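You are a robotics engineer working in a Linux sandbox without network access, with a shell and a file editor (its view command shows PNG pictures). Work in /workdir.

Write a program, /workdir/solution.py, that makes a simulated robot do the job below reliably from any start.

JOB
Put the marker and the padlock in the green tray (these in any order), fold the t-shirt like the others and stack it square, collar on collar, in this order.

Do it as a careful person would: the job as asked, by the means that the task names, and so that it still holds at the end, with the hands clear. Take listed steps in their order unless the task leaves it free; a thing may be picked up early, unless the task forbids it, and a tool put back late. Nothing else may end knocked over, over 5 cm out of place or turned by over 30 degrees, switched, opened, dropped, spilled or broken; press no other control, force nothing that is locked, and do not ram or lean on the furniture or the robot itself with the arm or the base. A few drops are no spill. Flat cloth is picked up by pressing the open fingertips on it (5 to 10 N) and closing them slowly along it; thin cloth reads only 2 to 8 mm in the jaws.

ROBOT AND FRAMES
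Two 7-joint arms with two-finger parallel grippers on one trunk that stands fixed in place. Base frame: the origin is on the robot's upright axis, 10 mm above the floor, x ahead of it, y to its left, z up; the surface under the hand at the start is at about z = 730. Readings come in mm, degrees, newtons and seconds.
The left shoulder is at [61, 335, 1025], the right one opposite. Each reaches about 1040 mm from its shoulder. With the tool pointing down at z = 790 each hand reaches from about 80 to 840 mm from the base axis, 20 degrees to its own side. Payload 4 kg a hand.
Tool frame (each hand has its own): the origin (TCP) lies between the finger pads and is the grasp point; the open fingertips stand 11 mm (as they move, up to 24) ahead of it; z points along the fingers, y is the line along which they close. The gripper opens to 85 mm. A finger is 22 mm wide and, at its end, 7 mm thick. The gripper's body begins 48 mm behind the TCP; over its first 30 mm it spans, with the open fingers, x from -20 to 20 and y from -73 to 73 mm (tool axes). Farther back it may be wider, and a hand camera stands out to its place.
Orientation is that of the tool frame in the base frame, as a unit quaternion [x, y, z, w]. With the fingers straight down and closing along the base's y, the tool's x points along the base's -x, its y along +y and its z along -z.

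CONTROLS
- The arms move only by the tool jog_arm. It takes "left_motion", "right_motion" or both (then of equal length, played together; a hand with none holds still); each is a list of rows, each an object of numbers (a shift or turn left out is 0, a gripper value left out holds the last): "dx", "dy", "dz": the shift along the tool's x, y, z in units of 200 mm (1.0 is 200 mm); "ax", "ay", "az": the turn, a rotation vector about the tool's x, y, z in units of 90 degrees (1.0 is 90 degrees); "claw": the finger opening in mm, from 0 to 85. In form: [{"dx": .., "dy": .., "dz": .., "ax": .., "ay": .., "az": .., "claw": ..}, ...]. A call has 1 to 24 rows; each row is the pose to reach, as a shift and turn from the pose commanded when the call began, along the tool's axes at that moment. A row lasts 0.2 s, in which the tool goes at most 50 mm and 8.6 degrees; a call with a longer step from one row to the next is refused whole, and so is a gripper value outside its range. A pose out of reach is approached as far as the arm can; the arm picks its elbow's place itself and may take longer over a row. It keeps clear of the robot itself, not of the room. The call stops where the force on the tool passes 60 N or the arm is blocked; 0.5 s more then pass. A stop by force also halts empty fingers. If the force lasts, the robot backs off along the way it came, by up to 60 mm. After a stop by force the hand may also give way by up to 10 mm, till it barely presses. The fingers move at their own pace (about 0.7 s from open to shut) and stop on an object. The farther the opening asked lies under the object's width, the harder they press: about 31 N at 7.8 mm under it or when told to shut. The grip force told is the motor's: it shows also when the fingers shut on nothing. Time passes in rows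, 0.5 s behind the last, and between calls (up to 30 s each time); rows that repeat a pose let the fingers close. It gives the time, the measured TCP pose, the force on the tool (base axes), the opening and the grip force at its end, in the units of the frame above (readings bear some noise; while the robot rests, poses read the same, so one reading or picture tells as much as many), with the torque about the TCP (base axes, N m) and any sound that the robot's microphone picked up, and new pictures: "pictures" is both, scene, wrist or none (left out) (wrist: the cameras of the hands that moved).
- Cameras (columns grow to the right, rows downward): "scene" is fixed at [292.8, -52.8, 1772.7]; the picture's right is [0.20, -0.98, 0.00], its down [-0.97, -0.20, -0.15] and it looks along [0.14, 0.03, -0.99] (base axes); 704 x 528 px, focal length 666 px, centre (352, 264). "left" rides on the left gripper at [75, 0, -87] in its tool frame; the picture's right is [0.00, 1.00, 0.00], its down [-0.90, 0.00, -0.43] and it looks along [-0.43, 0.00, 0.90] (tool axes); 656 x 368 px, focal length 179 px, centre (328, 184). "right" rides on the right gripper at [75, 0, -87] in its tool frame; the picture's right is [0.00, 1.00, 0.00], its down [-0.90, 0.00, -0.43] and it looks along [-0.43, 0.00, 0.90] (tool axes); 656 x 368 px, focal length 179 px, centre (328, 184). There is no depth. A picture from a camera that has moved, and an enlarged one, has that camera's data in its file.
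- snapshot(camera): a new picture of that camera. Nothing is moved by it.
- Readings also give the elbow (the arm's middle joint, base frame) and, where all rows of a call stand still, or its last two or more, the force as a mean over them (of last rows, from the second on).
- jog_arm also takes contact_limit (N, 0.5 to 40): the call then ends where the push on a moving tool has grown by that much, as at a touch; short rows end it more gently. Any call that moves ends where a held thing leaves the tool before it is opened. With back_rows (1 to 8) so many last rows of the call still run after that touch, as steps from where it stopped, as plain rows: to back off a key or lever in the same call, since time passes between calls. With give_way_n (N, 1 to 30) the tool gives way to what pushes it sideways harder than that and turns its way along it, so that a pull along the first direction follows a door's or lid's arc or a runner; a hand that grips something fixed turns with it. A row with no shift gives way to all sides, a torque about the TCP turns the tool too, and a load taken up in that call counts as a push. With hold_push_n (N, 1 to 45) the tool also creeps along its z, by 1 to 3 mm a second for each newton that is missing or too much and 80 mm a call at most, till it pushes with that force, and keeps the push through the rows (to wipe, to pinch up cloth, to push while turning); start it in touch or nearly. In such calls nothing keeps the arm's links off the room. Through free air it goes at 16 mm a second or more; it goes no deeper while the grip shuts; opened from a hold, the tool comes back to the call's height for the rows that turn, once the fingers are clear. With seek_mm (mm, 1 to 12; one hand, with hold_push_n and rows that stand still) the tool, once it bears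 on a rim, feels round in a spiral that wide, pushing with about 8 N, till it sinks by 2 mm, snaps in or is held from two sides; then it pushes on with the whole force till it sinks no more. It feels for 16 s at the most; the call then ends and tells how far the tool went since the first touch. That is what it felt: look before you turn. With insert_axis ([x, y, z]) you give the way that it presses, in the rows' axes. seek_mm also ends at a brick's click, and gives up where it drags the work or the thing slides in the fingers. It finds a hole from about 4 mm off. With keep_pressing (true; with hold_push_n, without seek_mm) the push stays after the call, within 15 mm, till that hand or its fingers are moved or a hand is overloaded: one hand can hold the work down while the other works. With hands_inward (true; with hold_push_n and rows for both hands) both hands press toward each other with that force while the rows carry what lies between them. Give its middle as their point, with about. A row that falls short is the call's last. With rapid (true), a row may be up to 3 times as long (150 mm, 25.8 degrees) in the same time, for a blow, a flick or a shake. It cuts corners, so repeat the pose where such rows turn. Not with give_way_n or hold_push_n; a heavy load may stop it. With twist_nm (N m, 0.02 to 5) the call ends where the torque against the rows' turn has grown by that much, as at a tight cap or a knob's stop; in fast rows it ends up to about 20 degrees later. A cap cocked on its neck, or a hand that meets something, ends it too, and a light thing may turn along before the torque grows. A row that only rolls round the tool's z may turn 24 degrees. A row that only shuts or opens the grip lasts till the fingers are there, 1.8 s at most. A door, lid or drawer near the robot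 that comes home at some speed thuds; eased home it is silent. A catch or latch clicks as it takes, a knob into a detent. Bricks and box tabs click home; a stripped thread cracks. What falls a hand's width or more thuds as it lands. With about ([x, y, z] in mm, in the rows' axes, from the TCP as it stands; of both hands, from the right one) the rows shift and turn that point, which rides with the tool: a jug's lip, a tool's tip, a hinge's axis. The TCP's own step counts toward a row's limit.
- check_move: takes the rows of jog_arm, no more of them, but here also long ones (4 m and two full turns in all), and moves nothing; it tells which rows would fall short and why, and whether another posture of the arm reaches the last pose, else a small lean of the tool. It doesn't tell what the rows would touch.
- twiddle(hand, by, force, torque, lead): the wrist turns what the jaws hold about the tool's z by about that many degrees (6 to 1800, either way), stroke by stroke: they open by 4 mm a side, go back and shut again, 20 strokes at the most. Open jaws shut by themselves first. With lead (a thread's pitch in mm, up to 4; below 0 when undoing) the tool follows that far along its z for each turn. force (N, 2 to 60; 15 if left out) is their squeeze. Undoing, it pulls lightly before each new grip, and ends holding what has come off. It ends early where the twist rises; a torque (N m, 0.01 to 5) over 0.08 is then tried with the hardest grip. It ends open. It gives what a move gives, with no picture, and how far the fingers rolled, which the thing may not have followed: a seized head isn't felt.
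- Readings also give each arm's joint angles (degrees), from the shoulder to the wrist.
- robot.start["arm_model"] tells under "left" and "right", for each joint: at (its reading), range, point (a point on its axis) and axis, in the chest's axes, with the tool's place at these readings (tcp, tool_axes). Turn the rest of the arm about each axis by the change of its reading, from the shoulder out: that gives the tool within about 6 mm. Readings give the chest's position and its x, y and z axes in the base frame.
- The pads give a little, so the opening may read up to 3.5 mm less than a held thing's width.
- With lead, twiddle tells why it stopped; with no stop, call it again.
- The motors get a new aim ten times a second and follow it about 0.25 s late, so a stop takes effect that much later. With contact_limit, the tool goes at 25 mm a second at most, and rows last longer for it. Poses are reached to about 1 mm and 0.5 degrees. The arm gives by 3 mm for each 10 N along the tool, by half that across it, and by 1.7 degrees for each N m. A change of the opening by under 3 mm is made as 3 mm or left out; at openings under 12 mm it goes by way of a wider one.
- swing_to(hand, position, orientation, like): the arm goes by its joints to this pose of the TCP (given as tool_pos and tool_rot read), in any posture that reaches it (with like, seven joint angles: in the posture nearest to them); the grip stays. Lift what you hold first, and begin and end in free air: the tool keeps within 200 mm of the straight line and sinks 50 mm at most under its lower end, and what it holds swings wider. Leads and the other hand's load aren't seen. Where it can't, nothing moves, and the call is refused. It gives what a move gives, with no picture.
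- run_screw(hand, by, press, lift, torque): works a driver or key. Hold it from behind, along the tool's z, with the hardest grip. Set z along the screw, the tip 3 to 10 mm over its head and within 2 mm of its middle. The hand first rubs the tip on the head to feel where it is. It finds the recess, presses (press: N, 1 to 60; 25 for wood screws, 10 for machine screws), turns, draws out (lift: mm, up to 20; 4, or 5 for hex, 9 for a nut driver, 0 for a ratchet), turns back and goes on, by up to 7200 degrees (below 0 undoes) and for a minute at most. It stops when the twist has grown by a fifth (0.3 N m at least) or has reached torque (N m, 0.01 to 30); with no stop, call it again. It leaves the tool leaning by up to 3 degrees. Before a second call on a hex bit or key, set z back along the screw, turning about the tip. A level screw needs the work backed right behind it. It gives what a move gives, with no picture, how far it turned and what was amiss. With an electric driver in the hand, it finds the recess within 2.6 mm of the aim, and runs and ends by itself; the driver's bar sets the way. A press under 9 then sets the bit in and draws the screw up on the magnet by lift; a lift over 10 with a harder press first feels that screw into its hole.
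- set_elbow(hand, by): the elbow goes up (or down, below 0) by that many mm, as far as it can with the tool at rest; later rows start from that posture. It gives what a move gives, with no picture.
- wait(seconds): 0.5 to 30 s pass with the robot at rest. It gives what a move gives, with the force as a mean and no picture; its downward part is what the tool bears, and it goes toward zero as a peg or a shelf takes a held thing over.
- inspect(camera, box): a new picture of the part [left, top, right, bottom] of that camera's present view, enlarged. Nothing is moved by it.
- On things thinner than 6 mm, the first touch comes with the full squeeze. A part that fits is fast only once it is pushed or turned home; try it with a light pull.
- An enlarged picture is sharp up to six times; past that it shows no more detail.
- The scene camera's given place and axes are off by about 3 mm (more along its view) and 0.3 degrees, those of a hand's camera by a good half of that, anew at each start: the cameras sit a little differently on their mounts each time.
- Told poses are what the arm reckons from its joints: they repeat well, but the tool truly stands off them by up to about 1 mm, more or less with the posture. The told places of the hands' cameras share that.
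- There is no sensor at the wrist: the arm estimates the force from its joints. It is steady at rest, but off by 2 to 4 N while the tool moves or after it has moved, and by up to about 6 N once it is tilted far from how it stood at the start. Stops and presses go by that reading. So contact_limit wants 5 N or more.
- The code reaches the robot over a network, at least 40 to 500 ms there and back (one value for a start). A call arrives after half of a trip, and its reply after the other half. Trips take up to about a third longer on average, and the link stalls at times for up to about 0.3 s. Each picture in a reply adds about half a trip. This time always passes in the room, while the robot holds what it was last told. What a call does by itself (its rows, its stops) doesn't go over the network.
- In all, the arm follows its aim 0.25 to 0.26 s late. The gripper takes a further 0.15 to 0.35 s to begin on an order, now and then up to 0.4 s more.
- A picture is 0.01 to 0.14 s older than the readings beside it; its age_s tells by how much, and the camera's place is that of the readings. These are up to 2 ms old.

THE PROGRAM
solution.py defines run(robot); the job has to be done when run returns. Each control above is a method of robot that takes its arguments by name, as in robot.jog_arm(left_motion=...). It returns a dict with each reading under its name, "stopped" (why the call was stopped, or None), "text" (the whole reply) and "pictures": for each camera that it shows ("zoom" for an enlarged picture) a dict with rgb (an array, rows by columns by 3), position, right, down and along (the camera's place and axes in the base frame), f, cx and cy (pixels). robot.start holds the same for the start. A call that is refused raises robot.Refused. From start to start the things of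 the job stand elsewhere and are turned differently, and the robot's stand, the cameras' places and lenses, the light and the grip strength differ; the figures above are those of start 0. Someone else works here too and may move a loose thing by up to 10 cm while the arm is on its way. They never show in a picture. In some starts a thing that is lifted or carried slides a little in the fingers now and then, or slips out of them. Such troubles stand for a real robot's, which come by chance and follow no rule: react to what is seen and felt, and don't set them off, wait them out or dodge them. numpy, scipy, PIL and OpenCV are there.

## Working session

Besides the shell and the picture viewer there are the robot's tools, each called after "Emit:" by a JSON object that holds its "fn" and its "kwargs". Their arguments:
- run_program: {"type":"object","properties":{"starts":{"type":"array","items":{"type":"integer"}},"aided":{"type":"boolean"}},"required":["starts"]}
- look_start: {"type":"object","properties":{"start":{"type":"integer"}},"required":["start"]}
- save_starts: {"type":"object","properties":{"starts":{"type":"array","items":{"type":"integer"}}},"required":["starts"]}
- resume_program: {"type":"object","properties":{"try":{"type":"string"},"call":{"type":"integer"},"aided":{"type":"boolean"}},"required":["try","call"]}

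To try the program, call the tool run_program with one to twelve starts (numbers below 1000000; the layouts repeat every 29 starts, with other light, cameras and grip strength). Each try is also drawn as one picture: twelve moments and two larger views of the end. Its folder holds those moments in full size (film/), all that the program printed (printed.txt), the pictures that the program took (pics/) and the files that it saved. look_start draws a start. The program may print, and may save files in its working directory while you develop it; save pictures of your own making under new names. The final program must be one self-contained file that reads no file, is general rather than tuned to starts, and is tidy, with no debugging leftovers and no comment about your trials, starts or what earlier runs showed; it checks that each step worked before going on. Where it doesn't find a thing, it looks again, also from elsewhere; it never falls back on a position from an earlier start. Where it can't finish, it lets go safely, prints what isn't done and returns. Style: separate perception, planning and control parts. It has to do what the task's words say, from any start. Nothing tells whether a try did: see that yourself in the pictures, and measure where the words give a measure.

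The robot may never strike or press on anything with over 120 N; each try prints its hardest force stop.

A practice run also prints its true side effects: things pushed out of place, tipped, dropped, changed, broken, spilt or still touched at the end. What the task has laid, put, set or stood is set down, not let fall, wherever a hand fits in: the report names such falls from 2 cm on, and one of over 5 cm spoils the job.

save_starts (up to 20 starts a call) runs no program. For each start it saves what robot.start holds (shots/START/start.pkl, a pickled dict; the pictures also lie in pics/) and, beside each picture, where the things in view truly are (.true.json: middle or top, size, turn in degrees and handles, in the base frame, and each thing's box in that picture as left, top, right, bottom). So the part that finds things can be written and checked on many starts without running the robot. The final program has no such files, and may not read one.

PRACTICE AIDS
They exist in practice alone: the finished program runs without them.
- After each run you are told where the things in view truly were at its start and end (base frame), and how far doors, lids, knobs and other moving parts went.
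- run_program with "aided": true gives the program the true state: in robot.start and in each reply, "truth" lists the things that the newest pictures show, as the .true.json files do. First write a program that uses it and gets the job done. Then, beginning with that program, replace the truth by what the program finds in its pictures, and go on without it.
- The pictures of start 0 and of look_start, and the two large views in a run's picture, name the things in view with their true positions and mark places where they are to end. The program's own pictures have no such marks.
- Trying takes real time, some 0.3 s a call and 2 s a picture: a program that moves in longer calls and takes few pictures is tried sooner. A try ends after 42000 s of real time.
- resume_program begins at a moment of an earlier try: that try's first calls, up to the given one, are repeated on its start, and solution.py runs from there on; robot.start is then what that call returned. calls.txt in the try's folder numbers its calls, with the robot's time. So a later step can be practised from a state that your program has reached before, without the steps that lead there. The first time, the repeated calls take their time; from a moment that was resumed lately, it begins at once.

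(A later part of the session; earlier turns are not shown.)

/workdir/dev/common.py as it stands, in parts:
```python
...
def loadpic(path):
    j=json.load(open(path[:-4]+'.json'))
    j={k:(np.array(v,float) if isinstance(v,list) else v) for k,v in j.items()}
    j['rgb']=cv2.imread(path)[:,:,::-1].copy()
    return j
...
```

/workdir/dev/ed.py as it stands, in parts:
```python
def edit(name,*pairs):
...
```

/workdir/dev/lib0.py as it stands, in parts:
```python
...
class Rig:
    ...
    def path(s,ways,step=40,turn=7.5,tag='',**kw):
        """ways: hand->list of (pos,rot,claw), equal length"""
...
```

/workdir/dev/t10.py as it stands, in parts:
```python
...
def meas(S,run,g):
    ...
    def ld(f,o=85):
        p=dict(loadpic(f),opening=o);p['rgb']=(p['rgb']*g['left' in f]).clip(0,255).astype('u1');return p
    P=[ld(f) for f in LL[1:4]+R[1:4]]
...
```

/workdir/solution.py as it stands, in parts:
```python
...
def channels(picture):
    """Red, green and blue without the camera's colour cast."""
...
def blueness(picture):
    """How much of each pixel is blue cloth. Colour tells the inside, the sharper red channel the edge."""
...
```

```bash
cd /workdir && cat dev/src/20_perception.py
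```

```text
# ---------------------------------------------------------------------------------------
# Perception
# ---------------------------------------------------------------------------------------

# The frame of a Box lies in its middle, with u along its length.
Box = namedtuple("Box", "frame length width")
# The frame of a Shirt lies in the middle of its hem, with u toward the collar.
Shirt = namedtuple("Shirt", "frame length width cuff")
# A Strip is the box round the shirt with both sides folded; its collar lies that far left of its middle line.
Strip = namedtuple("Strip", "frame length width collar")

WORKSPACE = ((130, 1200), (-1100, 700))
TABLE_HEIGHTS = np.arange(700.0, 781.0)
CELL = 2.0
GOOD_MATCH = 0.5
PILE_SWELL = 8.0                     # the pile's highest part stands this far over the print on it
BEIGE = np.array([1.04, 1.0, 0.89])  # the table and the walls, which are the brightest things in view


def contains(box, points):
    return np.all(np.abs(box.frame.local(points)[..., :2]) < [box.length / 2, box.width / 2], axis=-1)


def raster(frame, u_range, v_range, cell=CELL):
    """Points of a level grid; rows run along u and columns along v."""
    return frame(*np.meshgrid(np.arange(*u_range, cell), np.arange(*v_range, cell), indexing="ij"))


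def sample(picture, image, points):
    """Values of a wrist picture's `image` at a grid of points, and where the hand leaves them in view."""
    rays = points - np.array(picture["position"])
    depth = np.maximum(rays @ np.array(picture["along"]), 1e-3)
    col = picture["cx"] + picture["f"] * (rays @ np.array(picture["right"])) / depth
    row = picture["cy"] + picture["f"] * (rays @ np.array(picture["down"])) / depth
    across, below = (col - picture["cx"]) / picture["f"], (row - picture["cy"]) / picture["f"]
    between_fingers = (np.abs(across) < picture["opening"] / 250 - 0.04) & (below < 0.5)
    behind_hand = (below > 0.08) & (np.abs(across) < 0.6 + 1.2 * below) & ~between_fingers
    inside = (col > 1) & (col < image.shape[1] - 1) & (row > 1) & (row < image.shape[0] - 1)
    values = cv2.remap(image.astype(np.float32), (col - 0.5).astype(np.float32),
                       (row - 0.5).astype(np.float32), cv2.INTER_LINEAR)
    return values, inside & ~behind_hand


def softened(picture):
    return cv2.GaussianBlur(np.asarray(picture["rgb"], np.float32), (0, 0), 0.6)


def channels(picture):
    """Red, green and blue without the camera's colour cast."""
    image = softened(picture)
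    pixels = image[::4, ::4].reshape(-1, 3) + 1
    pixels = pixels[pixels.max(1) < 252]
    bright = pixels[pixels.min(1) >= np.percentile(pixels.min(1), 80)]
    gains = BEIGE / np.median(bright / bright[:, 1:2], 0)
    return cv2.split(np.minimum(image * np.float32(gains / gains.min()), 255))


def blueness(picture):
    """How much of each pixel is blue cloth. Colour tells the inside, the sharper red channel the edge."""
    red, _, blue = channels(picture)
    inside = (blue - red - 4 > 0.06 * (blue + red)).astype(np.float32)
    window = np.ones((7, 7))
    light, dark = cv2.dilate(red, window), cv2.erode(red, window)
    edge = (light - red) / np.maximum(light - dark, 0.4 * light + 1)
    return np.maximum(inside, cv2.dilate(inside, window) * edge)


def greenness(picture):
    red, green, blue = channels(picture)
    other = np.maximum(red, blue)
    return np.clip(0.5 + 6 * ((green - other - 2) / (green + other + 10) - 0.04), 0, 1)


def blue_green_or_dark(picture):
    red, _, blue = channels(picture)
    return (blue > 1.25 * red) | (greenness(picture) > 0.5) | (red < 60)


def outlines(pictures, colour, heights, least_area):
    """Outlines, largest first, of what has the colour at all these heights. Near pictures count most."""
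    points = raster(Frame([0, 0, heights[0]]), *WORKSPACE)
    votes = np.zeros(points.shape[:2])
    for picture in pictures:
        image = colour(picture)
        values, seen = zip(*(sample(picture, image, points + UP * (h - heights[0])) for h in heights))
        nearness = 400 / np.linalg.norm(points - np.array(picture["position"]), axis=-1)
        votes += np.all(seen, 0) * nearness ** 8 * (np.min(values, 0) - 0.5)
    mask = cv2.morphologyEx((votes > 0).astype(np.uint8), cv2.MORPH_OPEN, np.ones((3, 3)))
    contours = cv2.findContours(mask, cv2.RETR_EXTERNAL, cv2.CHAIN_APPROX_NONE)[0]
    return [points[c[:, 0, 1], c[:, 0, 0]] for c in sorted(contours, key=cv2.contourArea, reverse=True)
            if cv2.contourArea(c) * CELL ** 2 > least_area]


def stereo_height(pictures, points, heights):
    """The height at which the pictures agree best on where the cloth is blue."""
    images = [blueness(picture) for picture in pictures]

    def disagreement(height):
        level = points * [1, 1, 0] + UP * height
        values, seen = map(np.array, zip(*(sample(p, i, level) for p, i in zip(pictures, images))))
        mean = (values * seen).sum(0) / np.maximum(seen.sum(0), 1)
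        return (seen * (values - mean) ** 2).sum() / max(np.maximum(seen.sum(0) - 1, 0).sum(), 1)

    return float(min(heights, key=disagreement))


def side_lines(local, u_from, u_to):
    """Lines v(u) along the left and the right side of an outline that is given in a frame."""
    stations, left, right = [], [], []
    for u in np.arange(u_from, u_to, 8.0):
        across = local[np.abs(local[:, 0] - u) < 2 * CELL, 1]
        if len(across) > 1:
            stations.append(u)
            left.append(across.max())
            right.append(across.min())
    if len(stations) < 5:
        raise NotSeen("the cloth shows no straight sides")
    stations = np.array(stations)
    first, second = np.triu_indices(len(stations), 1)
    lines = []
    for side in map(np.array, (left, right)):
        slope = np.median((side[second] - side[first]) / (stations[second] - stations[first]))
        lines.append(np.polynomial.Polynomial([np.median(side - slope * stations), slope]))
    return lines


def fit_box(outline, yaw, straight=(0.06, 0.8)):
    """The box round a garment that lies roughly along `yaw`; its sides are straight over that share of its length."""
    frame = Frame(outline.mean(0), yaw)
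    for _ in range(3):
        local = frame.local(outline)
        near, far = local[:, 0].min(), local[:, 0].max()
        left, right = side_lines(local, *(near + share * (far - near) for share in straight))
        axis = (left + right) / 2
        width = (left - right)(near + np.mean(straight) * (far - near))
        near = side_lines(local[:, 1::-1], axis(near) - 0.4 * width, axis(near) + 0.4 * width)[1](axis(near))
        middle = (near + far) / 2
        frame = Frame(frame(middle, axis(middle)), frame.yaw + bearing([1, axis(1) - axis(0)]))
    return Box(frame, far - near, width)


def find_garments(pictures, height):
    """Outlines of the spread shirt and of the pile."""
    found = outlines(pictures, blueness, [height], 50000)
    if len(found) < 2:
        raise NotSeen("the t-shirt and its pile are not both in view")
    return found[:2]


def find_table_height(pictures):
    rim = find_garments(pictures, TABLE_HEIGHTS.mean())[0][::3]
    outward = rim - rim.mean(0)
    outward /= np.linalg.norm(outward, axis=1, keepdims=True)
    band = rim[:, None] + outward[:, None] * np.arange(-30, 21, CELL)[:, None]
    return stereo_height(pictures, band, TABLE_HEIGHTS) - 1.5


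def find_shirt(pictures, table):
    outline = find_garments(pictures, table + 1.5)[0]
    box = fit_box(outline, 0.0, (0.1, 0.5))
    frame = Frame(box.frame(-box.length / 2, 0, -1.5), box.frame.yaw)
    local = frame.local(outline)
    return Shirt(frame, box.length, box.width, local[local[:, 1] > local[:, 1].max() - CELL].mean(0)[:2])


def find_pile(pictures, rough, table):
    """The top of the pile, which was last seen as the box `rough`."""
    print_area = raster(rough.frame, rough.length * np.array([-0.4, 0.3]), rough.width * np.array([-0.33, 0.33]))
    top = stereo_height(pictures, print_area, table + np.arange(5.0, 90.0))
    box = fit_box(outline_near(pictures, top, rough.frame.origin), rough.frame.yaw)
    return box._replace(frame=Frame(box.frame(0, 0, PILE_SWELL), box.frame.yaw))


def outline_near(pictures, height, point):
    found = outlines(pictures, blueness, [height], 50000)
    if not found:
        raise NotSeen("no garment is in view")
    return min(found, key=lambda outline: np.linalg.norm(outline.mean(0) - point))


def cloth_lies_at(pictures, point):
    return any(cv2.pointPolygonTest(outline[:, :2].astype(np.float32), tuple(point[:2]), False) > 0
               for outline in outlines(pictures, blueness, [point[2]], 20000))


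def find_crease(pictures, shirt):
    """The line v(u) along the left side of the partly folded shirt."""
    outline = outline_near(pictures, shirt.frame.origin[2] + 4, shirt.frame(shirt.length / 2, 0))
    return side_lines(shirt.frame.local(outline), 20, shirt.length - 60)[0]


def find_flap(picture, site, width):
    """The line v(u) along the right edge of what still lies on the table when the shirt hangs over `site`."""
    pieces = [site.local(piece) for piece in outlines([picture], blueness, [site.origin[2] + 2], 3000)]
    pieces = [piece for piece in pieces if piece[:, 1].max() > -width]
    if not pieces:
        raise NotSeen("the hanging t-shirt's edge is not in view")
    return side_lines(np.vstack(pieces), 30, 220)[1]


def find_strip(pictures, rough):
    """The strip that lies about in the frame `rough`; the collar's two tips are its farthest points."""
    outline = outline_near(pictures, rough.origin[2], rough.origin)
    box = fit_box(outline, rough.yaw)
    u, v, _ = box.frame.local(outline).T
    tips = [v[side & (u > u[side].max() - CELL)].mean() for side in (v > 0, v < 0)]
    return Strip(*box, np.mean(tips))


def find_stack(pictures, rough):
    """The box round the stack, as wide as its outermost points lie apart, so that an overhanging shoulder counts."""
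    outline = outline_near(pictures, rough.origin[2], rough.origin)
    box = fit_box(outline, rough.yaw)
    return box._replace(width=np.ptp(box.frame.local(outline)[:, 1]))


def find_tray(pictures, table):
    """The tray, with u pointing to the robot's right."""
    for outline in outlines(pictures, greenness, [table + 8, table + 30], 9000):
        centre, (length, width), yaw = cv2.minAreaRect(outline[:, :2].astype(np.float32))
        if length < width:
            length, width, yaw = width, length, yaw + 90
        if 150 < length < 260 and 100 < width < 180:
            return Box(Frame([*centre, table], nearest_angle(yaw, -90, 180)), length, width)
    raise NotSeen("the green tray is not in view")


def find_held_end(picture, tip, ahead):
    """How far a thing that is held over the tray hides its green, from the fingertips along `ahead`."""
    distances = np.arange(0.0, 131.0)
    axis = tip + UP * 8 + distances[:, None, None] * ahead
    green = sample(picture, greenness(picture), axis)[0].ravel() > 0.5
    clear = np.convolve(green, np.ones(6), "valid") == 6
    return distances[np.argmax(clear) if clear.any() else -1]


def table_round(tray, shirt):
    """The part of the table on which the tray stands; the spread shirt spans nearly all of its depth."""
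    middle = shirt.frame(shirt.length / 2, shirt.frame.local(tray.frame.origin)[1] - 20)
    return Box(Frame(middle, shirt.frame.yaw), shirt.length + 76, tray.length + 340)


def marker_look(u, v):
    """Where a marker shows yellow, white and either of them; u points to the cap."""
    cap = (u > 18) & (u < 62) & (np.abs(v) < 11)
    barrel = (u > -62) & (u <= 18) & (np.abs(v) < 10)
    label = (u > -45) & (u < -3) & (np.abs(v) < 6)
    return cap, barrel & ~label, label


def padlock_look(u, v):
    """The same for a padlock, whose brass may glint white; u points to the shackle."""
    body = (u > -33) & (u < 1) & (np.abs(v) < 21)
    shackle = (u >= 1) & (np.abs(np.hypot(np.maximum(u - 18, 0), v) - 12.5) < 3.5)
    return np.zeros_like(body), shackle, body


def stencil(look, yaw, cell):
    """Weights on the yellow and white maps: a perfect match on a bare top sums to 1."""
    reach = cell * np.ceil(72 / cell)
    grid = raster(Frame([0, 0, 0]), (-reach, reach + cell / 2), (-reach, reach + cell / 2), cell)
    local = Frame([0, 0, 0], yaw).local(grid)
    yellow, white, either = look(local[..., 0], local[..., 1])
    shape = yellow | white | either
    gap = cv2.distanceTransform((~shape).astype(np.uint8), cv2.DIST_L2, 3) * cell
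    around = np.interp(gap, [0.5, 4, 10, 14], [0, 0.8, 0.8, 0])
    weights = np.dstack([1.0 * (yellow | either) - white - around, 1.0 * (white | either) - yellow - around])
    return cv2.GaussianBlur((weights / shape.sum()).astype(np.float32), (0, 0), 1.5 / cell)


def standing_out(values, plain, cell):
    """How far logarithmic values differ from those of the bare top around them."""
    values = np.where(plain, values - np.median(values[plain]), 0)
    total, count = (cv2.blur(np.float32(layer), (int(240 / cell),) * 2)
                    for layer in (np.clip(values, -0.15, 0.15), plain))
    levels = np.clip(128 + 250 * np.where(plain, values, total / np.maximum(count, 0.01)), 0, 255).astype(np.uint8)
    return plain * (values - (cv2.medianBlur(levels, int(45 / cell) * 2 + 1) - 128.0) / 250)


def yellow_and_white(picture, points, on_table, cell):
    """Maps of what is yellower, and of what is whiter or brighter, than the table."""
    red, green, blue = cv2.split(softened(picture))
    tint, seen = sample(picture, np.log((blue + 4) / (red + 4)), points)
    plain = seen & on_table & (sample(picture, blue_green_or_dark(picture), points)[0] < 0.5)
    if not plain.any():
        return np.zeros((*plain.shape, 2), np.float32)
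    tint = standing_out(tint, plain, cell)
    shine = standing_out(sample(picture, np.log(green + 4), points)[0], plain, cell)
    yellow = np.interp(tint, [-0.3, -0.08], [1, 0])
    white = np.maximum(np.interp(tint, [0.015, 0.055], [0, 1]), np.interp(shine, [0.07, 0.15], [0, 1]) - yellow)
    return np.dstack([yellow, white]).astype(np.float32)


def find_thing(pictures, look, area, around, radius):
    """The frame of the best match for `look` in the box `area`, within `radius` of a point, or None."""
    cell, yaw_step = (1.5, 4) if radius < 200 else (2.5, 8)
    span = (-radius - 72, radius + 72)
    points = raster(Frame(around + UP * 11), span, span, cell)
    on_table = contains(area, points)
    stencils = {yaw: stencil(look, yaw, cell) for yaw in range(0, 360, yaw_step)}
    best_score, best = GOOD_MATCH, None
    for picture in pictures:
        maps = yellow_and_white(picture, points, on_table, cell)
        for yaw, weights in stencils.items():
            _, score, _, (col, row) = cv2.minMaxLoc(cv2.matchTemplate(maps, weights, cv2.TM_CCORR))
            if score > best_score:
                half = len(weights) // 2
                best_score, best = score, Frame(points[row + half, col + half] - UP * 11, yaw)
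                best.score = score  #DBG
    return best
```

```bash
cd /workdir && sed -i "s/g\['left' in f\]/g[int('left' in f)]/" dev/t10.py && (time timeout 570 python dev/t10.py 2>&1 | tail -60 | cut -c1-220)
```

```text
 tab   tx   ty   sx   sy   sl   sw   cu   cv   px   py   pz   pl   pw  c40 c640 flap   lx   ly   mx   my   Lx   Ly   Mx   My
 0.0  0.0 -0.0 -0.0  0.0  0.0  0.0  0.1  0.0  0.0  0.0  0.0 -0.0 -0.0  0.0  0.0  0.0  0.0 -0.0  0.0 -0.0  0.0  0.0  0.0 -0.0
 0.0  0.7  1.0  0.6  0.3  1.3  0.6  1.1  0.6  0.7  0.4  1.0  2.6  1.7  0.5  0.6  1.1  0.9  1.6  2.3  1.6  2.4  1.0  2.4  1.2
535 {'px': 8, 'py': 33, 'pz': 32, 'pl': -33, 'pw': -81}
 0.0  0.0  0.0  0.0 -0.0  0.0  0.0  0.0  0.0  0.0  0.0  0.0  0.0  0.0  0.0 -0.0  0.0  0.0  0.0  0.0  0.0  0.0  0.0  0.0  0.0
 0.0  0.2  0.2  0.2  0.2  1.0  0.4  1.0  0.4  0.3  0.2  1.0  0.7  0.5  0.3  0.3  0.3  1.1  2.5  1.6  2.4  0.3  0.3  0.4  0.4
220 {'sl': -318, 'cu': -518, 'cv': -129}
307 {'px': 38, 'py': 439, 'pz': -23, 'pl': 25, 'pw': 209}
457 {'mx': -376, 'my': -94}
516 {'lx': -400, 'ly': -235}
pile size range [349.86329077 273.38784993] [377.75813308 485.78917967]
real	8m19.576s
user	15m51.542s
sys	0m30.415s
```

```bash
cd /workdir && cat dev/src/50_job.py | grep -v '#DBG'
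```

```text
# ---------------------------------------------------------------------------------------
# The job
# ---------------------------------------------------------------------------------------

# A thing's solid part is `body` long and `width` wide, with its middle at `grip_at` along the thing.
# `berth` is how far from the tray's middle the thing is to lie.
Thing = namedtuple("Thing", "name look length body width grip_at berth")
THINGS = (Thing("padlock", padlock_look, 65.0, 34.0, 40.0, -16.0, (41.0, 15.0)),
          Thing("marker", marker_look, 120.0, 120.0, 18.0, 0.0, (12.0, 24.0)))
TRIES = 4
THICKEST_CLOTH = 20.0


class Job:
    def __init__(self, arms):
        self.arms = arms
        self.table, self.felt_heights = TABLE_HEIGHTS.mean(), []
        self.shirt = self.pile = self.pile_home = self.tray = self.area = self.fold_width = None
        self.tray_shift, self.pile_shift = np.zeros(3), 0.0

    # Looking

    def view(self, **poses):
        """Takes the hands to these poses and returns their cameras' pictures."""
        self.arms.travel(poses)
        return [self.arms.look(hand) for hand in poses]

    def view_length(self, frame, v):
        """Pictures of a garment whose hem is in the origin of `frame`, taken over the line `v`."""
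        left, right = both_hands(viewpoint("left", frame(170, v)), viewpoint("right", frame(540, v - 60)))
        return self.view(left=left, right=right)

    def view_pile(self, aside=0.0):
        frame = self.pile.frame
        return [self.view(right=viewpoint("right", frame(aside, v), 310, frame.yaw))[0] for v in (110, -50)]

    @staticmethod
    def perceive(look_and_find):
        """Calls `look_and_find(aside)`; if it finds nothing, again with the viewpoints that far aside."""
        for aside in (0.0, 50.0):
            with suppress(NotSeen):
                return look_and_find(aside)
        return look_and_find(-50.0)

    def scan_table(self, aside):
        pictures = []
        for x in (400, 660, 920):
            pictures += self.view(**survey_poses(x + aside, aside))
        self.table = find_table_height(pictures)
        self.shirt = find_shirt(pictures, self.table)
        self.tray = find_tray(pictures, self.table)
        self.area = table_round(self.tray, self.shirt)
        self.pile = fit_box(find_garments(pictures, self.table + 30)[1], self.shirt.frame.yaw)

    def measure_pile(self):
        self.pile = self.perceive(lambda aside: find_pile(self.view_pile(aside), self.pile, self.table))

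    def survey(self):
        """Finds the table's height, the shirt, the pile and the tray."""
        for hand in reversed(HANDS):
            self.arms.swing(hand, survey_poses(400, 0)[hand])
        self.perceive(self.scan_table)
        self.measure_pile()
        self.fold_width = self.pile.width - SPREADING
        self.pile_home = self.pile.frame.origin

    # The marker and the padlock

    def find_things(self):
        """Looks over the tray and the table round it, from further places if need be."""
        places = {}
        for x, y, height in ((-90, 30, 340), (-130, 150, 220), (-130, -80, 220), (0, 0, 160), (130, 50, 260)):
            pictures = self.view(left=viewpoint("left", self.tray.frame.origin + [x, y, 0], height))
            if height > 300:
                with suppress(NotSeen):
                    self.tray = find_tray(pictures, self.table)
            for thing in THINGS:
                if not places.get(thing):
                    places[thing] = find_thing(pictures, thing.look, self.area, self.tray.frame.origin, 380)
            if all(places.values()):
                return places
        missing = " and the ".join(thing.name for thing in THINGS if not places[thing])
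        raise NotSeen(f"the {missing} cannot be seen")

    def close_in(self, thing, place):
        """Hovers over the thing, following it if it is moved. Returns its place and the hand's heading."""
        for _ in range(TRIES):
            heading = nearest_angle(place.yaw, bearing(place.origin - SHOULDERS["left"]) / 2, 180)
            pictures = self.view(left=grip_pose(place, thing.grip_at, heading, 85, WIDE_OPEN))
            expected, place = place, find_thing(pictures, thing.look, self.area, place.origin, 130)
            if not place:
                raise NotSeen(f"the {thing.name} is no longer where it was")
            if np.linalg.norm(place.origin - expected.origin) < 12:
                break
        return place, nearest_angle(place.yaw, heading, 180)

    def nudge_tray(self, shift):
        start, end = nudge_poses(self.tray, shift)
        self.arms.move({"left": [shifted(start, UP * 50, start.opening)] * 3 + [start]})
        self.arms.move({"left": [end, shifted(end, -8 * unit(shift))]}, pace=6)
        self.arms.rise("left", 70)
        self.tray_shift = self.tray_shift + shift

    def grip(self, thing, place, heading):
        """Shuts the jaws on the thing, which may be propped on the tray's rim. Returns the height at which they did."""
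        arms = self.arms
        propped = TRAY_RIM if share_over_tray(self.tray, thing, place) else 0
        arms.move({"left": [grip_pose(place, thing.grip_at, heading, propped + height, thing.width + 2 * PLAY)
                            for height in (55, TRAY_RIM)]})
        touched = arms.touch_down("left", propped + TRAY_RIM + 18)
        level = touched_height(arms.pose("left"), arms.opening("left"))
        if not touched or level > self.table + propped + 9:
            raise Trouble(f"the fingers did not come down beside the {thing.name}")
        arms.set_opening("left", 0, rise=3 + thing.width / 10)
        reading = arms.opening("left")
        if abs(reading + 1 - thing.width) > 5:
            arms.let_go("left")
            raise Trouble(f"the jaws read {reading} mm, which is not the {thing.name}")
        if not propped:
            self.felt_heights.append(level)
            self.table = min(self.felt_heights)
        return level

    def carry_to_tray(self, thing, goal):
        """Carries the held thing low over the table. Returns how far ahead of its planned seat it sits in the hand."""
        arms = self.arms
        arms.move({"left": [shifted(arms.pose("left"), UP * CARRY_HEIGHT)]}, pace=25, holding=True)
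        arms.move({"left": [grip_pose(backdrop(self.tray, goal), 0, goal.yaw, CARRY_HEIGHT)]}, holding=True)
        tip, rotation, _ = arms.pose("left")
        offset = find_held_end(arms.look("left"), tip, rotation.apply([1, 0, 0])) - thing.body / 2
        if abs(offset) > 35:
            raise Trouble(f"the {thing.name} is held only by its end")
        return offset

    def lower(self, thing, place, heading):
        """Lowers the held thing into the frame `place`. Returns whether it came to rest there."""
        arms = self.arms
        arms.move({"left": [grip_pose(place, thing.grip_at, heading, height)
                            for height in (CARRY_HEIGHT, CARRY_HEIGHT, TRAY_RIM + 6)]}, holding=True)
        touched = arms.touch_down("left", arms.pose("left").tip[2] - self.table + 8)
        return touched and place.local(arms.pose("left").tip)[2] < TRAY_RIM - 6

    def move_to_tray(self, thing, place, other):
        """One attempt. If it fails with the thing in the hand, the thing is put back."""
        arms = self.arms
        place, heading = self.close_in(thing, place)
        shift = tray_shift_needed(self.tray, thing, place)
        if shift.any() and np.linalg.norm(self.tray_shift + shift) < 45:
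            self.nudge_tray(shift)
            return
        try:
            level = self.grip(thing, place, heading)
            place = Frame([*place.origin[:2], level], place.yaw)
            goal = Frame([*berth(self.tray, thing, other)[:2], level],
                         nearest_angle(self.tray.frame.yaw, heading / 2 - 20, 180))
            offset = self.carry_to_tray(thing, goal)
            if not self.lower(thing, Frame(goal(-offset, 0), goal.yaw + place.yaw - heading), goal.yaw):
                raise Trouble(f"the {thing.name} did not come to rest inside the tray")
            arms.let_go("left")
        except Trouble:
            arms.rise("left", max(CARRY_HEIGHT - place.local(arms.pose("left").tip)[2], 0))
            if arms.holds_something("left"):
                self.lower(thing, place, heading)
                arms.let_go("left")
            raise

    def put_things_in_tray(self):
        """Takes the things in turn, so that one which lies in the other's way is cleared first."""
        places = self.find_things()
        for thing, other in [THINGS, THINGS[::-1]] * (TRIES + 2):
            if share_over_tray(self.tray, thing, places[thing]) < 1:
                try:
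                    self.move_to_tray(thing, places[thing], places[other])
                except Trouble as trouble:
                    say(f"Trying again: {trouble}.")
                places = self.find_things()
        self.check_tray(places)

    def check_tray(self, places):
        for thing, place in places.items():
            if share_over_tray(self.tray, thing, place) < 1:
                raise Trouble(f"the {thing.name} is not in the tray")

    # The t-shirt

    def take_cloth(self, plan, anchor, opening, push, least):
        """Pinches the cloth at `plan(attempt)`; a hand that reads under `least` mm spreads it out and tries again."""
        arms, hands = self.arms, HANDS
        for attempt in range(TRIES):
            arms.pinch({hand: plan(attempt)[hand] for hand in hands}, anchor, opening, push)
            hands = [hand for hand in hands if not least <= arms.opening(hand) <= THICKEST_CLOTH]
            if not hands:
                return
            arms.unpinch(hands, anchor, opening, push)
        raise Trouble("the cloth could not be pinched up")

    def lay_down(self, ways, sweep, clearances=(0, 0)):
        """Lays the cloth down and lets go. If one hand loses it this late, the other finishes the move."""
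        self.arms.move(ways)
        self.arms.move(release_ways(self.arms.poses(), sweep, clearances))

    def persist(self, step):
        """Does a step with the cloth. If that fails, the cloth is laid back, and after a slip the step starts anew."""
        for tries_left in reversed(range(TRIES)):
            try:
                return step()
            except Trouble as trouble:
                if any(map(self.arms.holds_something, HANDS)):
                    self.arms.retrace()
                    self.arms.move(release_ways(self.arms.poses(), np.zeros(3)))
                if not tries_left or not isinstance(trouble, Slipped):
                    raise
                say(f"Trying again: {trouble}.")

    def fold_left_side(self):
        arms = self.arms
        shirt = self.perceive(lambda aside: find_shirt(self.view_length(self.shirt.frame, 120 + aside), self.table))
        if abs(shirt.width - self.shirt.width) > 30 or np.linalg.norm(shirt.cuff - self.shirt.cuff) > 60:
            raise Trouble("the t-shirt no longer lies spread out")
        self.shirt = shirt
        self.take_cloth(lambda attempt: side_fold_grips(shirt, 5 * attempt),
                        anchor=-shirt.frame.left, opening=40, push=7, least=1.5)
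        rise, fall = side_fold_ways(shirt, arms.poses(), self.fold_width)
        arms.move(rise, holding=True)
        self.lay_down(fall, -50 * shirt.frame.left)

    def turn_over(self):
        """Turns the shirt over onto its right side. Returns the site of the strip."""
        arms, shirt, width = self.arms, self.shirt, self.fold_width
        crease = self.perceive(lambda aside: find_crease(self.view_length(shirt.frame, 120 + aside), shirt))
        if max(abs(crease(u) - width / 2) for u in (0, shirt.length)) > 50:
            raise Trouble("the t-shirt's left side is not folded in")
        site = strip_site(shirt, self.tray, width)
        self.take_cloth(lambda attempt: crease_grips(shirt, crease - 5 * attempt),
                        anchor=-shirt.frame.left, opening=40, push=7, least=1.8)
        held = arms.poses()
        grips = {hand: turn(UP, site.yaw - shirt.frame.yaw) * held[hand].rotation for hand in HANDS}
        arms.move(hoist_ways(shirt, held, site, width), holding=True)
        fold = second_crease(shirt, crease, find_flap(arms.look("left"), site, width), width)
        self.lay_down(turn_over_ways(site, fold, arms.poses(), grips, width), -40 * site.left)
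        return site

    def slide_pile(self, distance):
        """Slides the pile to its left (or right, below 0) with the fingertips of the right hand."""
        start, *way, end = push_poses(self.pile, self.table, -np.sign(distance), abs(distance))
        self.arms.move({"right": [shifted(start, UP * 130, start.opening), start]})
        self.arms.move({"right": [*way, end]}, pace=15)
        self.pile = self.pile._replace(frame=Frame(self.pile.frame(0, distance), self.pile.frame.yaw))
        self.pile_shift += distance
        back = 20 * unit(start.tip - end.tip)
        self.arms.move({"right": [shifted(end, back), shifted(end, back + UP * 130)]})

    def stack(self, site):
        arms, shirt = self.arms, self.shirt
        middle = site(shirt.length / 2, -self.fold_width / 2, 5)
        strip = self.perceive(lambda aside: find_strip(self.view_length(site, aside - 80), Frame(middle, site.yaw)))
        if abs(strip.width - self.fold_width) > 50 or abs(strip.length - shirt.length) > 60:
            raise Trouble("the t-shirt does not lie in a strip as wide as the pile")
        slide = slide_needed(self.pile, strip)
        if slide:
            self.slide_pile(slide)
        self.measure_pile()
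        front = strip.length / 2 + 14
        self.take_cloth(lambda attempt: waist_grips(strip, strip.length / 2 - front, 7 * attempt),
                        anchor=np.zeros(3), opening=WAIST_OPENING, push=10, least=3)
        lift, carry, lay = stacking_ways(arms.poses(), strip, self.pile, front - WAIST_OPENING / 2)
        for ways in (lift, carry):
            arms.move(ways, holding=True)
        self.lay_down(lay, -(WAIST_OPENING / 2 + 8) * self.pile.frame.ahead, clearances=(17, 0))

    def check_stack(self):
        """Makes sure that the stack is hardly larger than the pile was. Returns its middle."""
        top = Frame(self.pile.frame(0, 0, PILE_SWELL), self.pile.frame.yaw)
        stack = self.perceive(lambda aside: find_stack(self.view_pile(aside), top))
        growth = max(stack.length - self.pile.length - 2 * PILE_SWELL, stack.width - self.pile.width)
        if growth > 25:
            raise Trouble(f"the stack is {growth:.0f} mm larger than the pile was")
        return stack.frame.origin

    def fold_and_stack(self):
        self.persist(self.fold_left_side)
        site = self.persist(self.turn_over)
        self.persist(lambda: self.stack(site))
        self.stand_back("left")
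        if cloth_lies_at([self.arms.look("left")], site(self.shirt.length / 2, -self.fold_width / 2)):
            raise Trouble("the t-shirt still lies beside the pile")
        self.check_stack()

    # Finishing

    def stand_back(self, hand):
        """Lets go of what the hand may still hold, and takes it up and to its own side."""
        if self.arms.holds_something(hand):
            self.arms.rise(hand, min(self.table + 80 - self.arms.pose(hand).tip[2], 0))
            self.arms.touch_down(hand, 46)
            self.arms.let_go(hand)
        self.arms.rise(hand, max(self.table + 100 - self.arms.pose(hand).tip[2], 0))
        self.arms.travel({hand: survey_poses(400, 0)[hand]})

    def tidy_up(self):
        self.stand_back("left")
        self.stand_back("right")
        if self.pile_shift:
            self.slide_pile(-self.pile_shift)
            try:
                distance = np.linalg.norm((self.check_stack() - self.pile_home)[:2])
            finally:
                self.stand_back("right")
            if distance > 45:
                raise Trouble(f"the pile lies {distance:.0f} mm from its place")


def run(robot):
    job = Job(Arms(robot))
    steps = [("finding the things", job.survey),
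             ("putting the marker and the padlock in the tray", job.put_things_in_tray),
             ("folding and stacking the t-shirt", job.fold_and_stack)]
    for index, (_, step) in enumerate(steps):
        try:
            step()
        except Trouble as trouble:
            say(f"Not done: {', '.join(name for name, _ in steps[index:])} ({trouble}).")
            break
    try:
        job.tidy_up()
    except Trouble as trouble:
        say(f"Not done: leaving the pile square in its place, with the hands clear ({trouble}).")
```

```bash
cd /workdir && cat > dev/t11.py <<'E'
import sys,glob;sys.path[:0]=['dev','.']
from common import *
import solution as S
rows=[]
for st in ('220','307'):
    run=[r for r in sorted(glob.glob(f'runs/0*_start{st}'))][-1]
    rng=np.random.default_rng(int(run[-3:]))
    g=np.exp(rng.choice([-1,1],(2,1))*np.array([.11,0,-.11])+rng.normal(0,.025,(2,3))+rng.uniform(-.25,.05,(2,1)))
    print(run,g.round(2).tolist())
    LL=sorted(glob.glob(f'{run}/pics/*_left.png'));R=sorted(glob.glob(f'{run}/pics/*_right.png'));bf=[f for f in R if f<LL[-1]]
    for f in ([LL[-5],bf[-5]] if st=='220' else R[4:6]):
        p=dict(loadpic(f),opening=85);o=p['rgb'].copy();p['rgb']=(p['rgb']*g[int('left' in f)]).clip(0,255).astype('u1')
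        wb=np.dstack(S.channels(p)).astype('u1')
        rows.append(np.hstack([o,p['rgb'],wb,np.dstack([S.blueness(p)*255]*3).astype('u1')]))
im=np.vstack(rows);cv2.imwrite('out/o.png',cv2.resize(im,None,fx=.6,fy=.6,interpolation=cv2.INTER_AREA)[...,::-1])
E
python dev/t11.py | tail
```

```text
runs/038_start220 [[1.15, 1.05, 0.93], [1.17, 1.01, 0.93]]
runs/039_start307 [[1.14, 1.01, 0.89], [0.91, 0.81, 0.77]]
```

View /workdir/out/o.png

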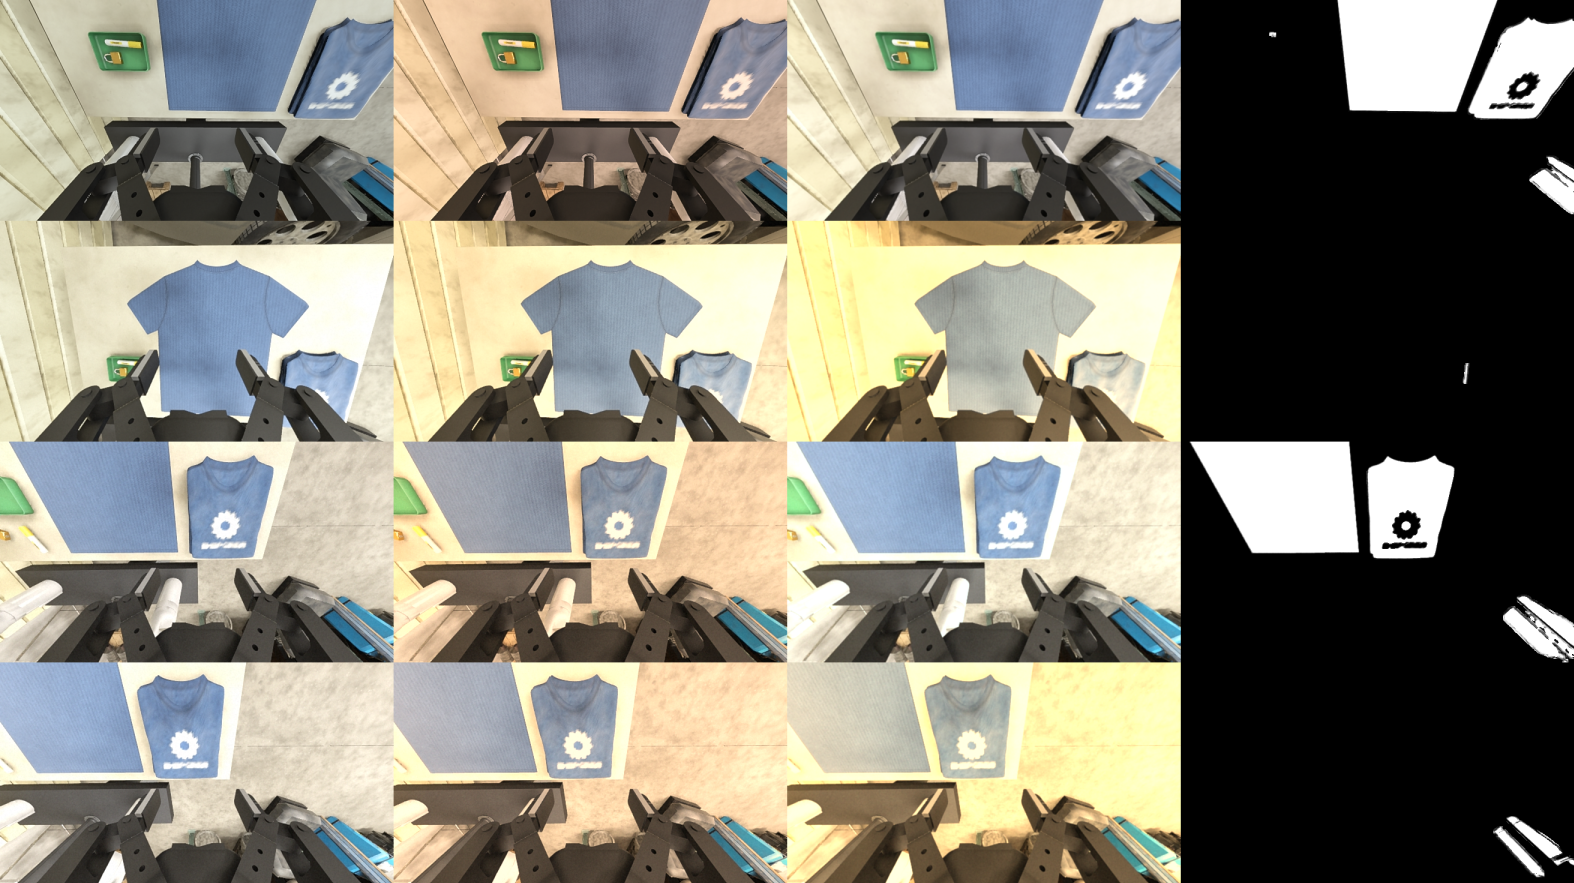

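```bash
cd /workdir && cat > dev/t12.py <<'E'
import sys,glob;sys.path[:0]=['dev','.']
from common import *
from multiprocessing import Pool
BEIGE=np.array([1.04,1,.89])
def est(px,mode):
    px=px[px.max(1)<252]
    if mode==0: k=px.min(1);b=px[k>=np.percentile(k,80)]
    elif mode==1: k=px[:,0];b=px[k>=np.percentile(k,80)]
    elif mode==2: k=px[:,0];b=px[k>=np.percentile(k,90)]
    elif mode==3: k=px[:,0];b=px[k>=np.percentile(k,95)]
    g=BEIGE/np.median(b/b[:,1:2],0)
    return np.log(g[2]/g[0]),np.log(g[2]*g[0])/2
def one(run):
    cv2.setNumThreads(1);out=[]
    for cam in('left','right'):
        rows=[];fs=sorted(glob.glob(f'{run}/pics/*_{cam}.png'))[1:]
        for f in fs:
            im=cv2.GaussianBlur(cv2.imread(f)[...,::-1].astype('f4'),(0,0),.6)[::4,::4].reshape(-1,3)
            r=[]
            for g in([1,1,1],[1.16,1.03,.9],[.9,1.03,1.16],[1.2,1.2,1.2]):
                g=np.array(g);px=np.minimum(im*g,255)+1
                r.append([np.array(est(px,m))+[np.log(g[2]/g[0]),np.log(g[2]*g[0]/g[1]**2)/2] for m in range(4)])
            rows.append(r)
        rows=np.array(rows)
        ref=np.median(rows[:,0,0],0)
        out+=[(f,r-ref) for f,r in zip(fs,rows)]
    return out
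runs=sorted(sum([glob.glob(f'runs/{a}*') for a in '038 039 040 048 049 050 055 057 058'.split()],[]))
R=sum(Pool(4).map(one,runs),[]);A=np.array([r for _,r in R]);print(A.shape)
for c in range(4):
  for m in range(4):
    print('cast',c,'mode',m,np.percentile(A[:,c,m,0],[0,.1,1,50,99,99.9,100]).round(2),np.percentile(A[:,c,m,1],[0,1,50,99,100]).round(2),R[A[:,c,m,0].argmin()][0][5:])
E
time python dev/t12.py | tail -20
```

```text
(2748, 4, 4, 2)
cast 0 mode 0 [-0.04 -0.03 -0.03  0.    0.02  0.05  0.06] [-0.01 -0.01  0.    0.01  0.02] 040_start319/pics/019_right.png
cast 0 mode 1 [-0.04 -0.03 -0.02  0.01  0.04  0.06  0.07] [-0.01 -0.01  0.    0.02  0.02] 040_start319/pics/019_right.png
cast 0 mode 2 [-0.04 -0.04 -0.03 -0.    0.03  0.06  0.07] [-0.01 -0.01 -0.    0.02  0.03] 058_start525/pics/087_left.png
cast 0 mode 3 [-0.04 -0.04 -0.04 -0.01  0.03  0.07  0.07] [-0.02 -0.01 -0.    0.02  0.03] 058_start525/pics/087_left.png
cast 1 mode 0 [-0.51 -0.49 -0.42 -0.    0.04  0.05  0.08] [-0.07 -0.06 -0.    0.01  0.23] 057_start515/pics/010_right.png
cast 1 mode 1 [-0.4  -0.15 -0.03  0.01  0.07  0.1   0.11] [-0.05 -0.01  0.    0.02  0.05] 049_start415/pics/058_right.png
cast 1 mode 2 [-0.05 -0.04 -0.03  0.01  0.07  0.09  0.1 ] [-0.02 -0.01  0.    0.02  0.03] 048_start326/pics/009_left.png
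cast 1 mode 3 [-0.05 -0.04 -0.04  0.    0.07  0.09  0.11] [-0.02 -0.01  0.    0.02  0.04] 058_start533/pics/013_left.png
cast 2 mode 0 [-0.03 -0.03 -0.02  0.01  0.04  0.07  0.07] [-0.01 -0.01  0.    0.02  0.03] 040_start319/pics/019_right.png
cast 2 mode 1 [-0.03 -0.03 -0.02  0.01  0.04  0.07  0.07] [-0.01 -0.01  0.    0.02  0.03] 040_start319/pics/019_right.png
cast 2 mode 2 [-0.04 -0.03 -0.03  0.    0.04  0.07  0.08] [-0.01 -0.01  0.    0.02  0.03] 038_start205/pics/075_left.png
cast 2 mode 3 [-0.04 -0.04 -0.04 -0.01  0.05  0.08  0.09] [-0.02 -0.01 -0.    0.02  0.04] 058_start533/pics/013_left.png
cast 3 mode 0 [-0.51 -0.47 -0.04  0.    0.06  0.08  0.1 ] [-0.07 -0.02  0.    0.02  0.3 ] 057_start515/pics/010_right.png
cast 3 mode 1 [-0.47 -0.43 -0.03  0.02  0.08  0.11  0.14] [-0.06 -0.01  0.    0.02  0.11] 057_start515/pics/010_right.png
cast 3 mode 2 [-0.1  -0.04 -0.03  0.01  0.08  0.1   0.11] [-0.02 -0.01  0.    0.02  0.04] 048_start326/pics/009_left.png
cast 3 mode 3 [-0.04 -0.04 -0.03  0.01  0.08  0.1   0.13] [-0.02 -0.01  0.    0.02  0.05] 058_start533/pics/013_left.png
real	0m36.516s
user	1m6.945s
sys	0m4.991s
```

```bash
cd /workdir && python - <<'E'
import sys;sys.path.insert(0,'dev')
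from ed import edit
edit('20_perception.py',("    bright = pixels[pixels.min(1) >= np.percentile(pixels.min(1), 80)]\n","    bright = pixels[pixels[:, 0] >= np.percentile(pixels[:, 0], 93)]\n"))
E
python dev/final.py && cp solution.py dev/final059.py && cat dev/held.py | head -40; cat dev/shape.py | head -50
```

```text
undefined set()
unused {None, 'run', '_', '__init__', '__call__'}
1191 lines; long: []
import sys,glob;sys.path[:0]=['dev','.']
from common import *
def held(run):
    out=[]
    for d in sorted(glob.glob(f'runs/{run}_start*'),key=lambda s:int(s.split('start')[1])):
        L=[l for l in open(d+'/log.txt') if l[0].isdigit() and l.split()[1].startswith('look<')]
        F=sorted(glob.glob(d+'/pics/*_left.png')+glob.glob(d+'/pics/*_right.png'))[2:]
        assert len(L)==len(F),(len(L),len(F))
        out+=[f for l,f in zip(L,F) if 'carry_to' in l]
    return out
if __name__=='__main__':
    F=held(sys.argv[1]);T=[]
    for f in F:
        im=cv2.imread(f)[40:280,228:428].copy();cv2.putText(im,f.split('start')[1].replace('/pics/',' ')[:-9],(2,12),0,.45,(0,0,255),1);T.append(im)
    while len(T)%8:T.append(T[0]*0)
    cv2.imwrite('out/o.png',np.vstack([np.hstack(T[i:i+8]) for i in range(0,len(T),8)]))
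import sys,glob,re,os;sys.path.insert(0,'dev');sys.path.insert(0,'.')
from common import *
import final054 as S
rows=[];ims=[]
def tips(loc):
    a=loc[loc[:,1]>20];b=loc[loc[:,1]<-20]
    f=lambda a:a[a[:,0]>a[:,0].max()-2.5].mean(0)
    return f(a),f(b)
def sides(loc,u):
    a=loc[np.abs(loc[:,0]-u)<6,1];return a.max(),a.min()
for run in sorted(sum([glob.glob(f'runs/{a}*') for a in sys.argv[1:]],[])):
  try:
    LL=sorted(glob.glob(run+'/pics/*_left.png'));L=LL[-1]
    R=sorted(glob.glob(run+'/pics/*_right.png'))
    ld=lambda f:dict(loadpic(f),opening=85)
    bf=[f for f in R if f<L]
    before=[ld(f) for f in bf[-2:]];after=[ld(f) for f in R if f>L]
    sp=[ld(LL[-2]),ld(bf[-3])]
    def rough(P):
        p=P[1];o=p['position'];d=p['along']-0.5*p['down'];c=o+d*(775-o[2])/d[2]
        return S.fit_box(S.outline_near(P,775,c),0)
    pile=S.find_pile(before,rough(before),735);tab=pile.frame.origin[2]-43
    c=(sp[0]['position']+sp[1]['position'])/2;c[2]=tab+5
    strip=S.find_folded(sp,S.Frame(c,-4))
    sl=strip.frame.local(S.outline_near(sp,tab+5,strip.frame.origin))
    a,b=tips(sl);far=strip.length/2
    top=S.Frame(pile.frame(0,0,8),pile.frame.yaw)
    l1=pile.frame.local(S.outline_near(after[:1],top.origin[2],top.origin));l2=pile.frame.local(S.outline_near(after[1:2],top.origin[2],top.origin))
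    A=tips(l1)[0];B=tips(l2)[1]
    r=[int(run[-3:]),strip.frame.yaw,pile.frame.yaw,pile.frame.origin[0],pile.frame.origin[1],S.left_reach(pile,strip.length/2-18,40),*sides(sl,far-60),*sides(sl,far-200),*sides(sl,0),*sides(sl,-far+30),a[1],b[1],A[1],B[1],l1[l1[:,0]>0,1].max(),l2[l2[:,0]>0,1].min()]
    rows.append(r);print(' '.join('%4.0f'%x for x in r))
  except Exception as e: print(run,repr(e))
rows=np.array(rows);np.save('out/shape.npy',rows)
print(' '.join('%4.0f'%x for x in rows.mean(0)));print(' '.join('%4.1f'%x for x in rows.std(0)))
for k in (-4,-3,-2,-1):print(' '.join('%4.1f'%x for x in np.corrcoef(rows.T)[k]))
```

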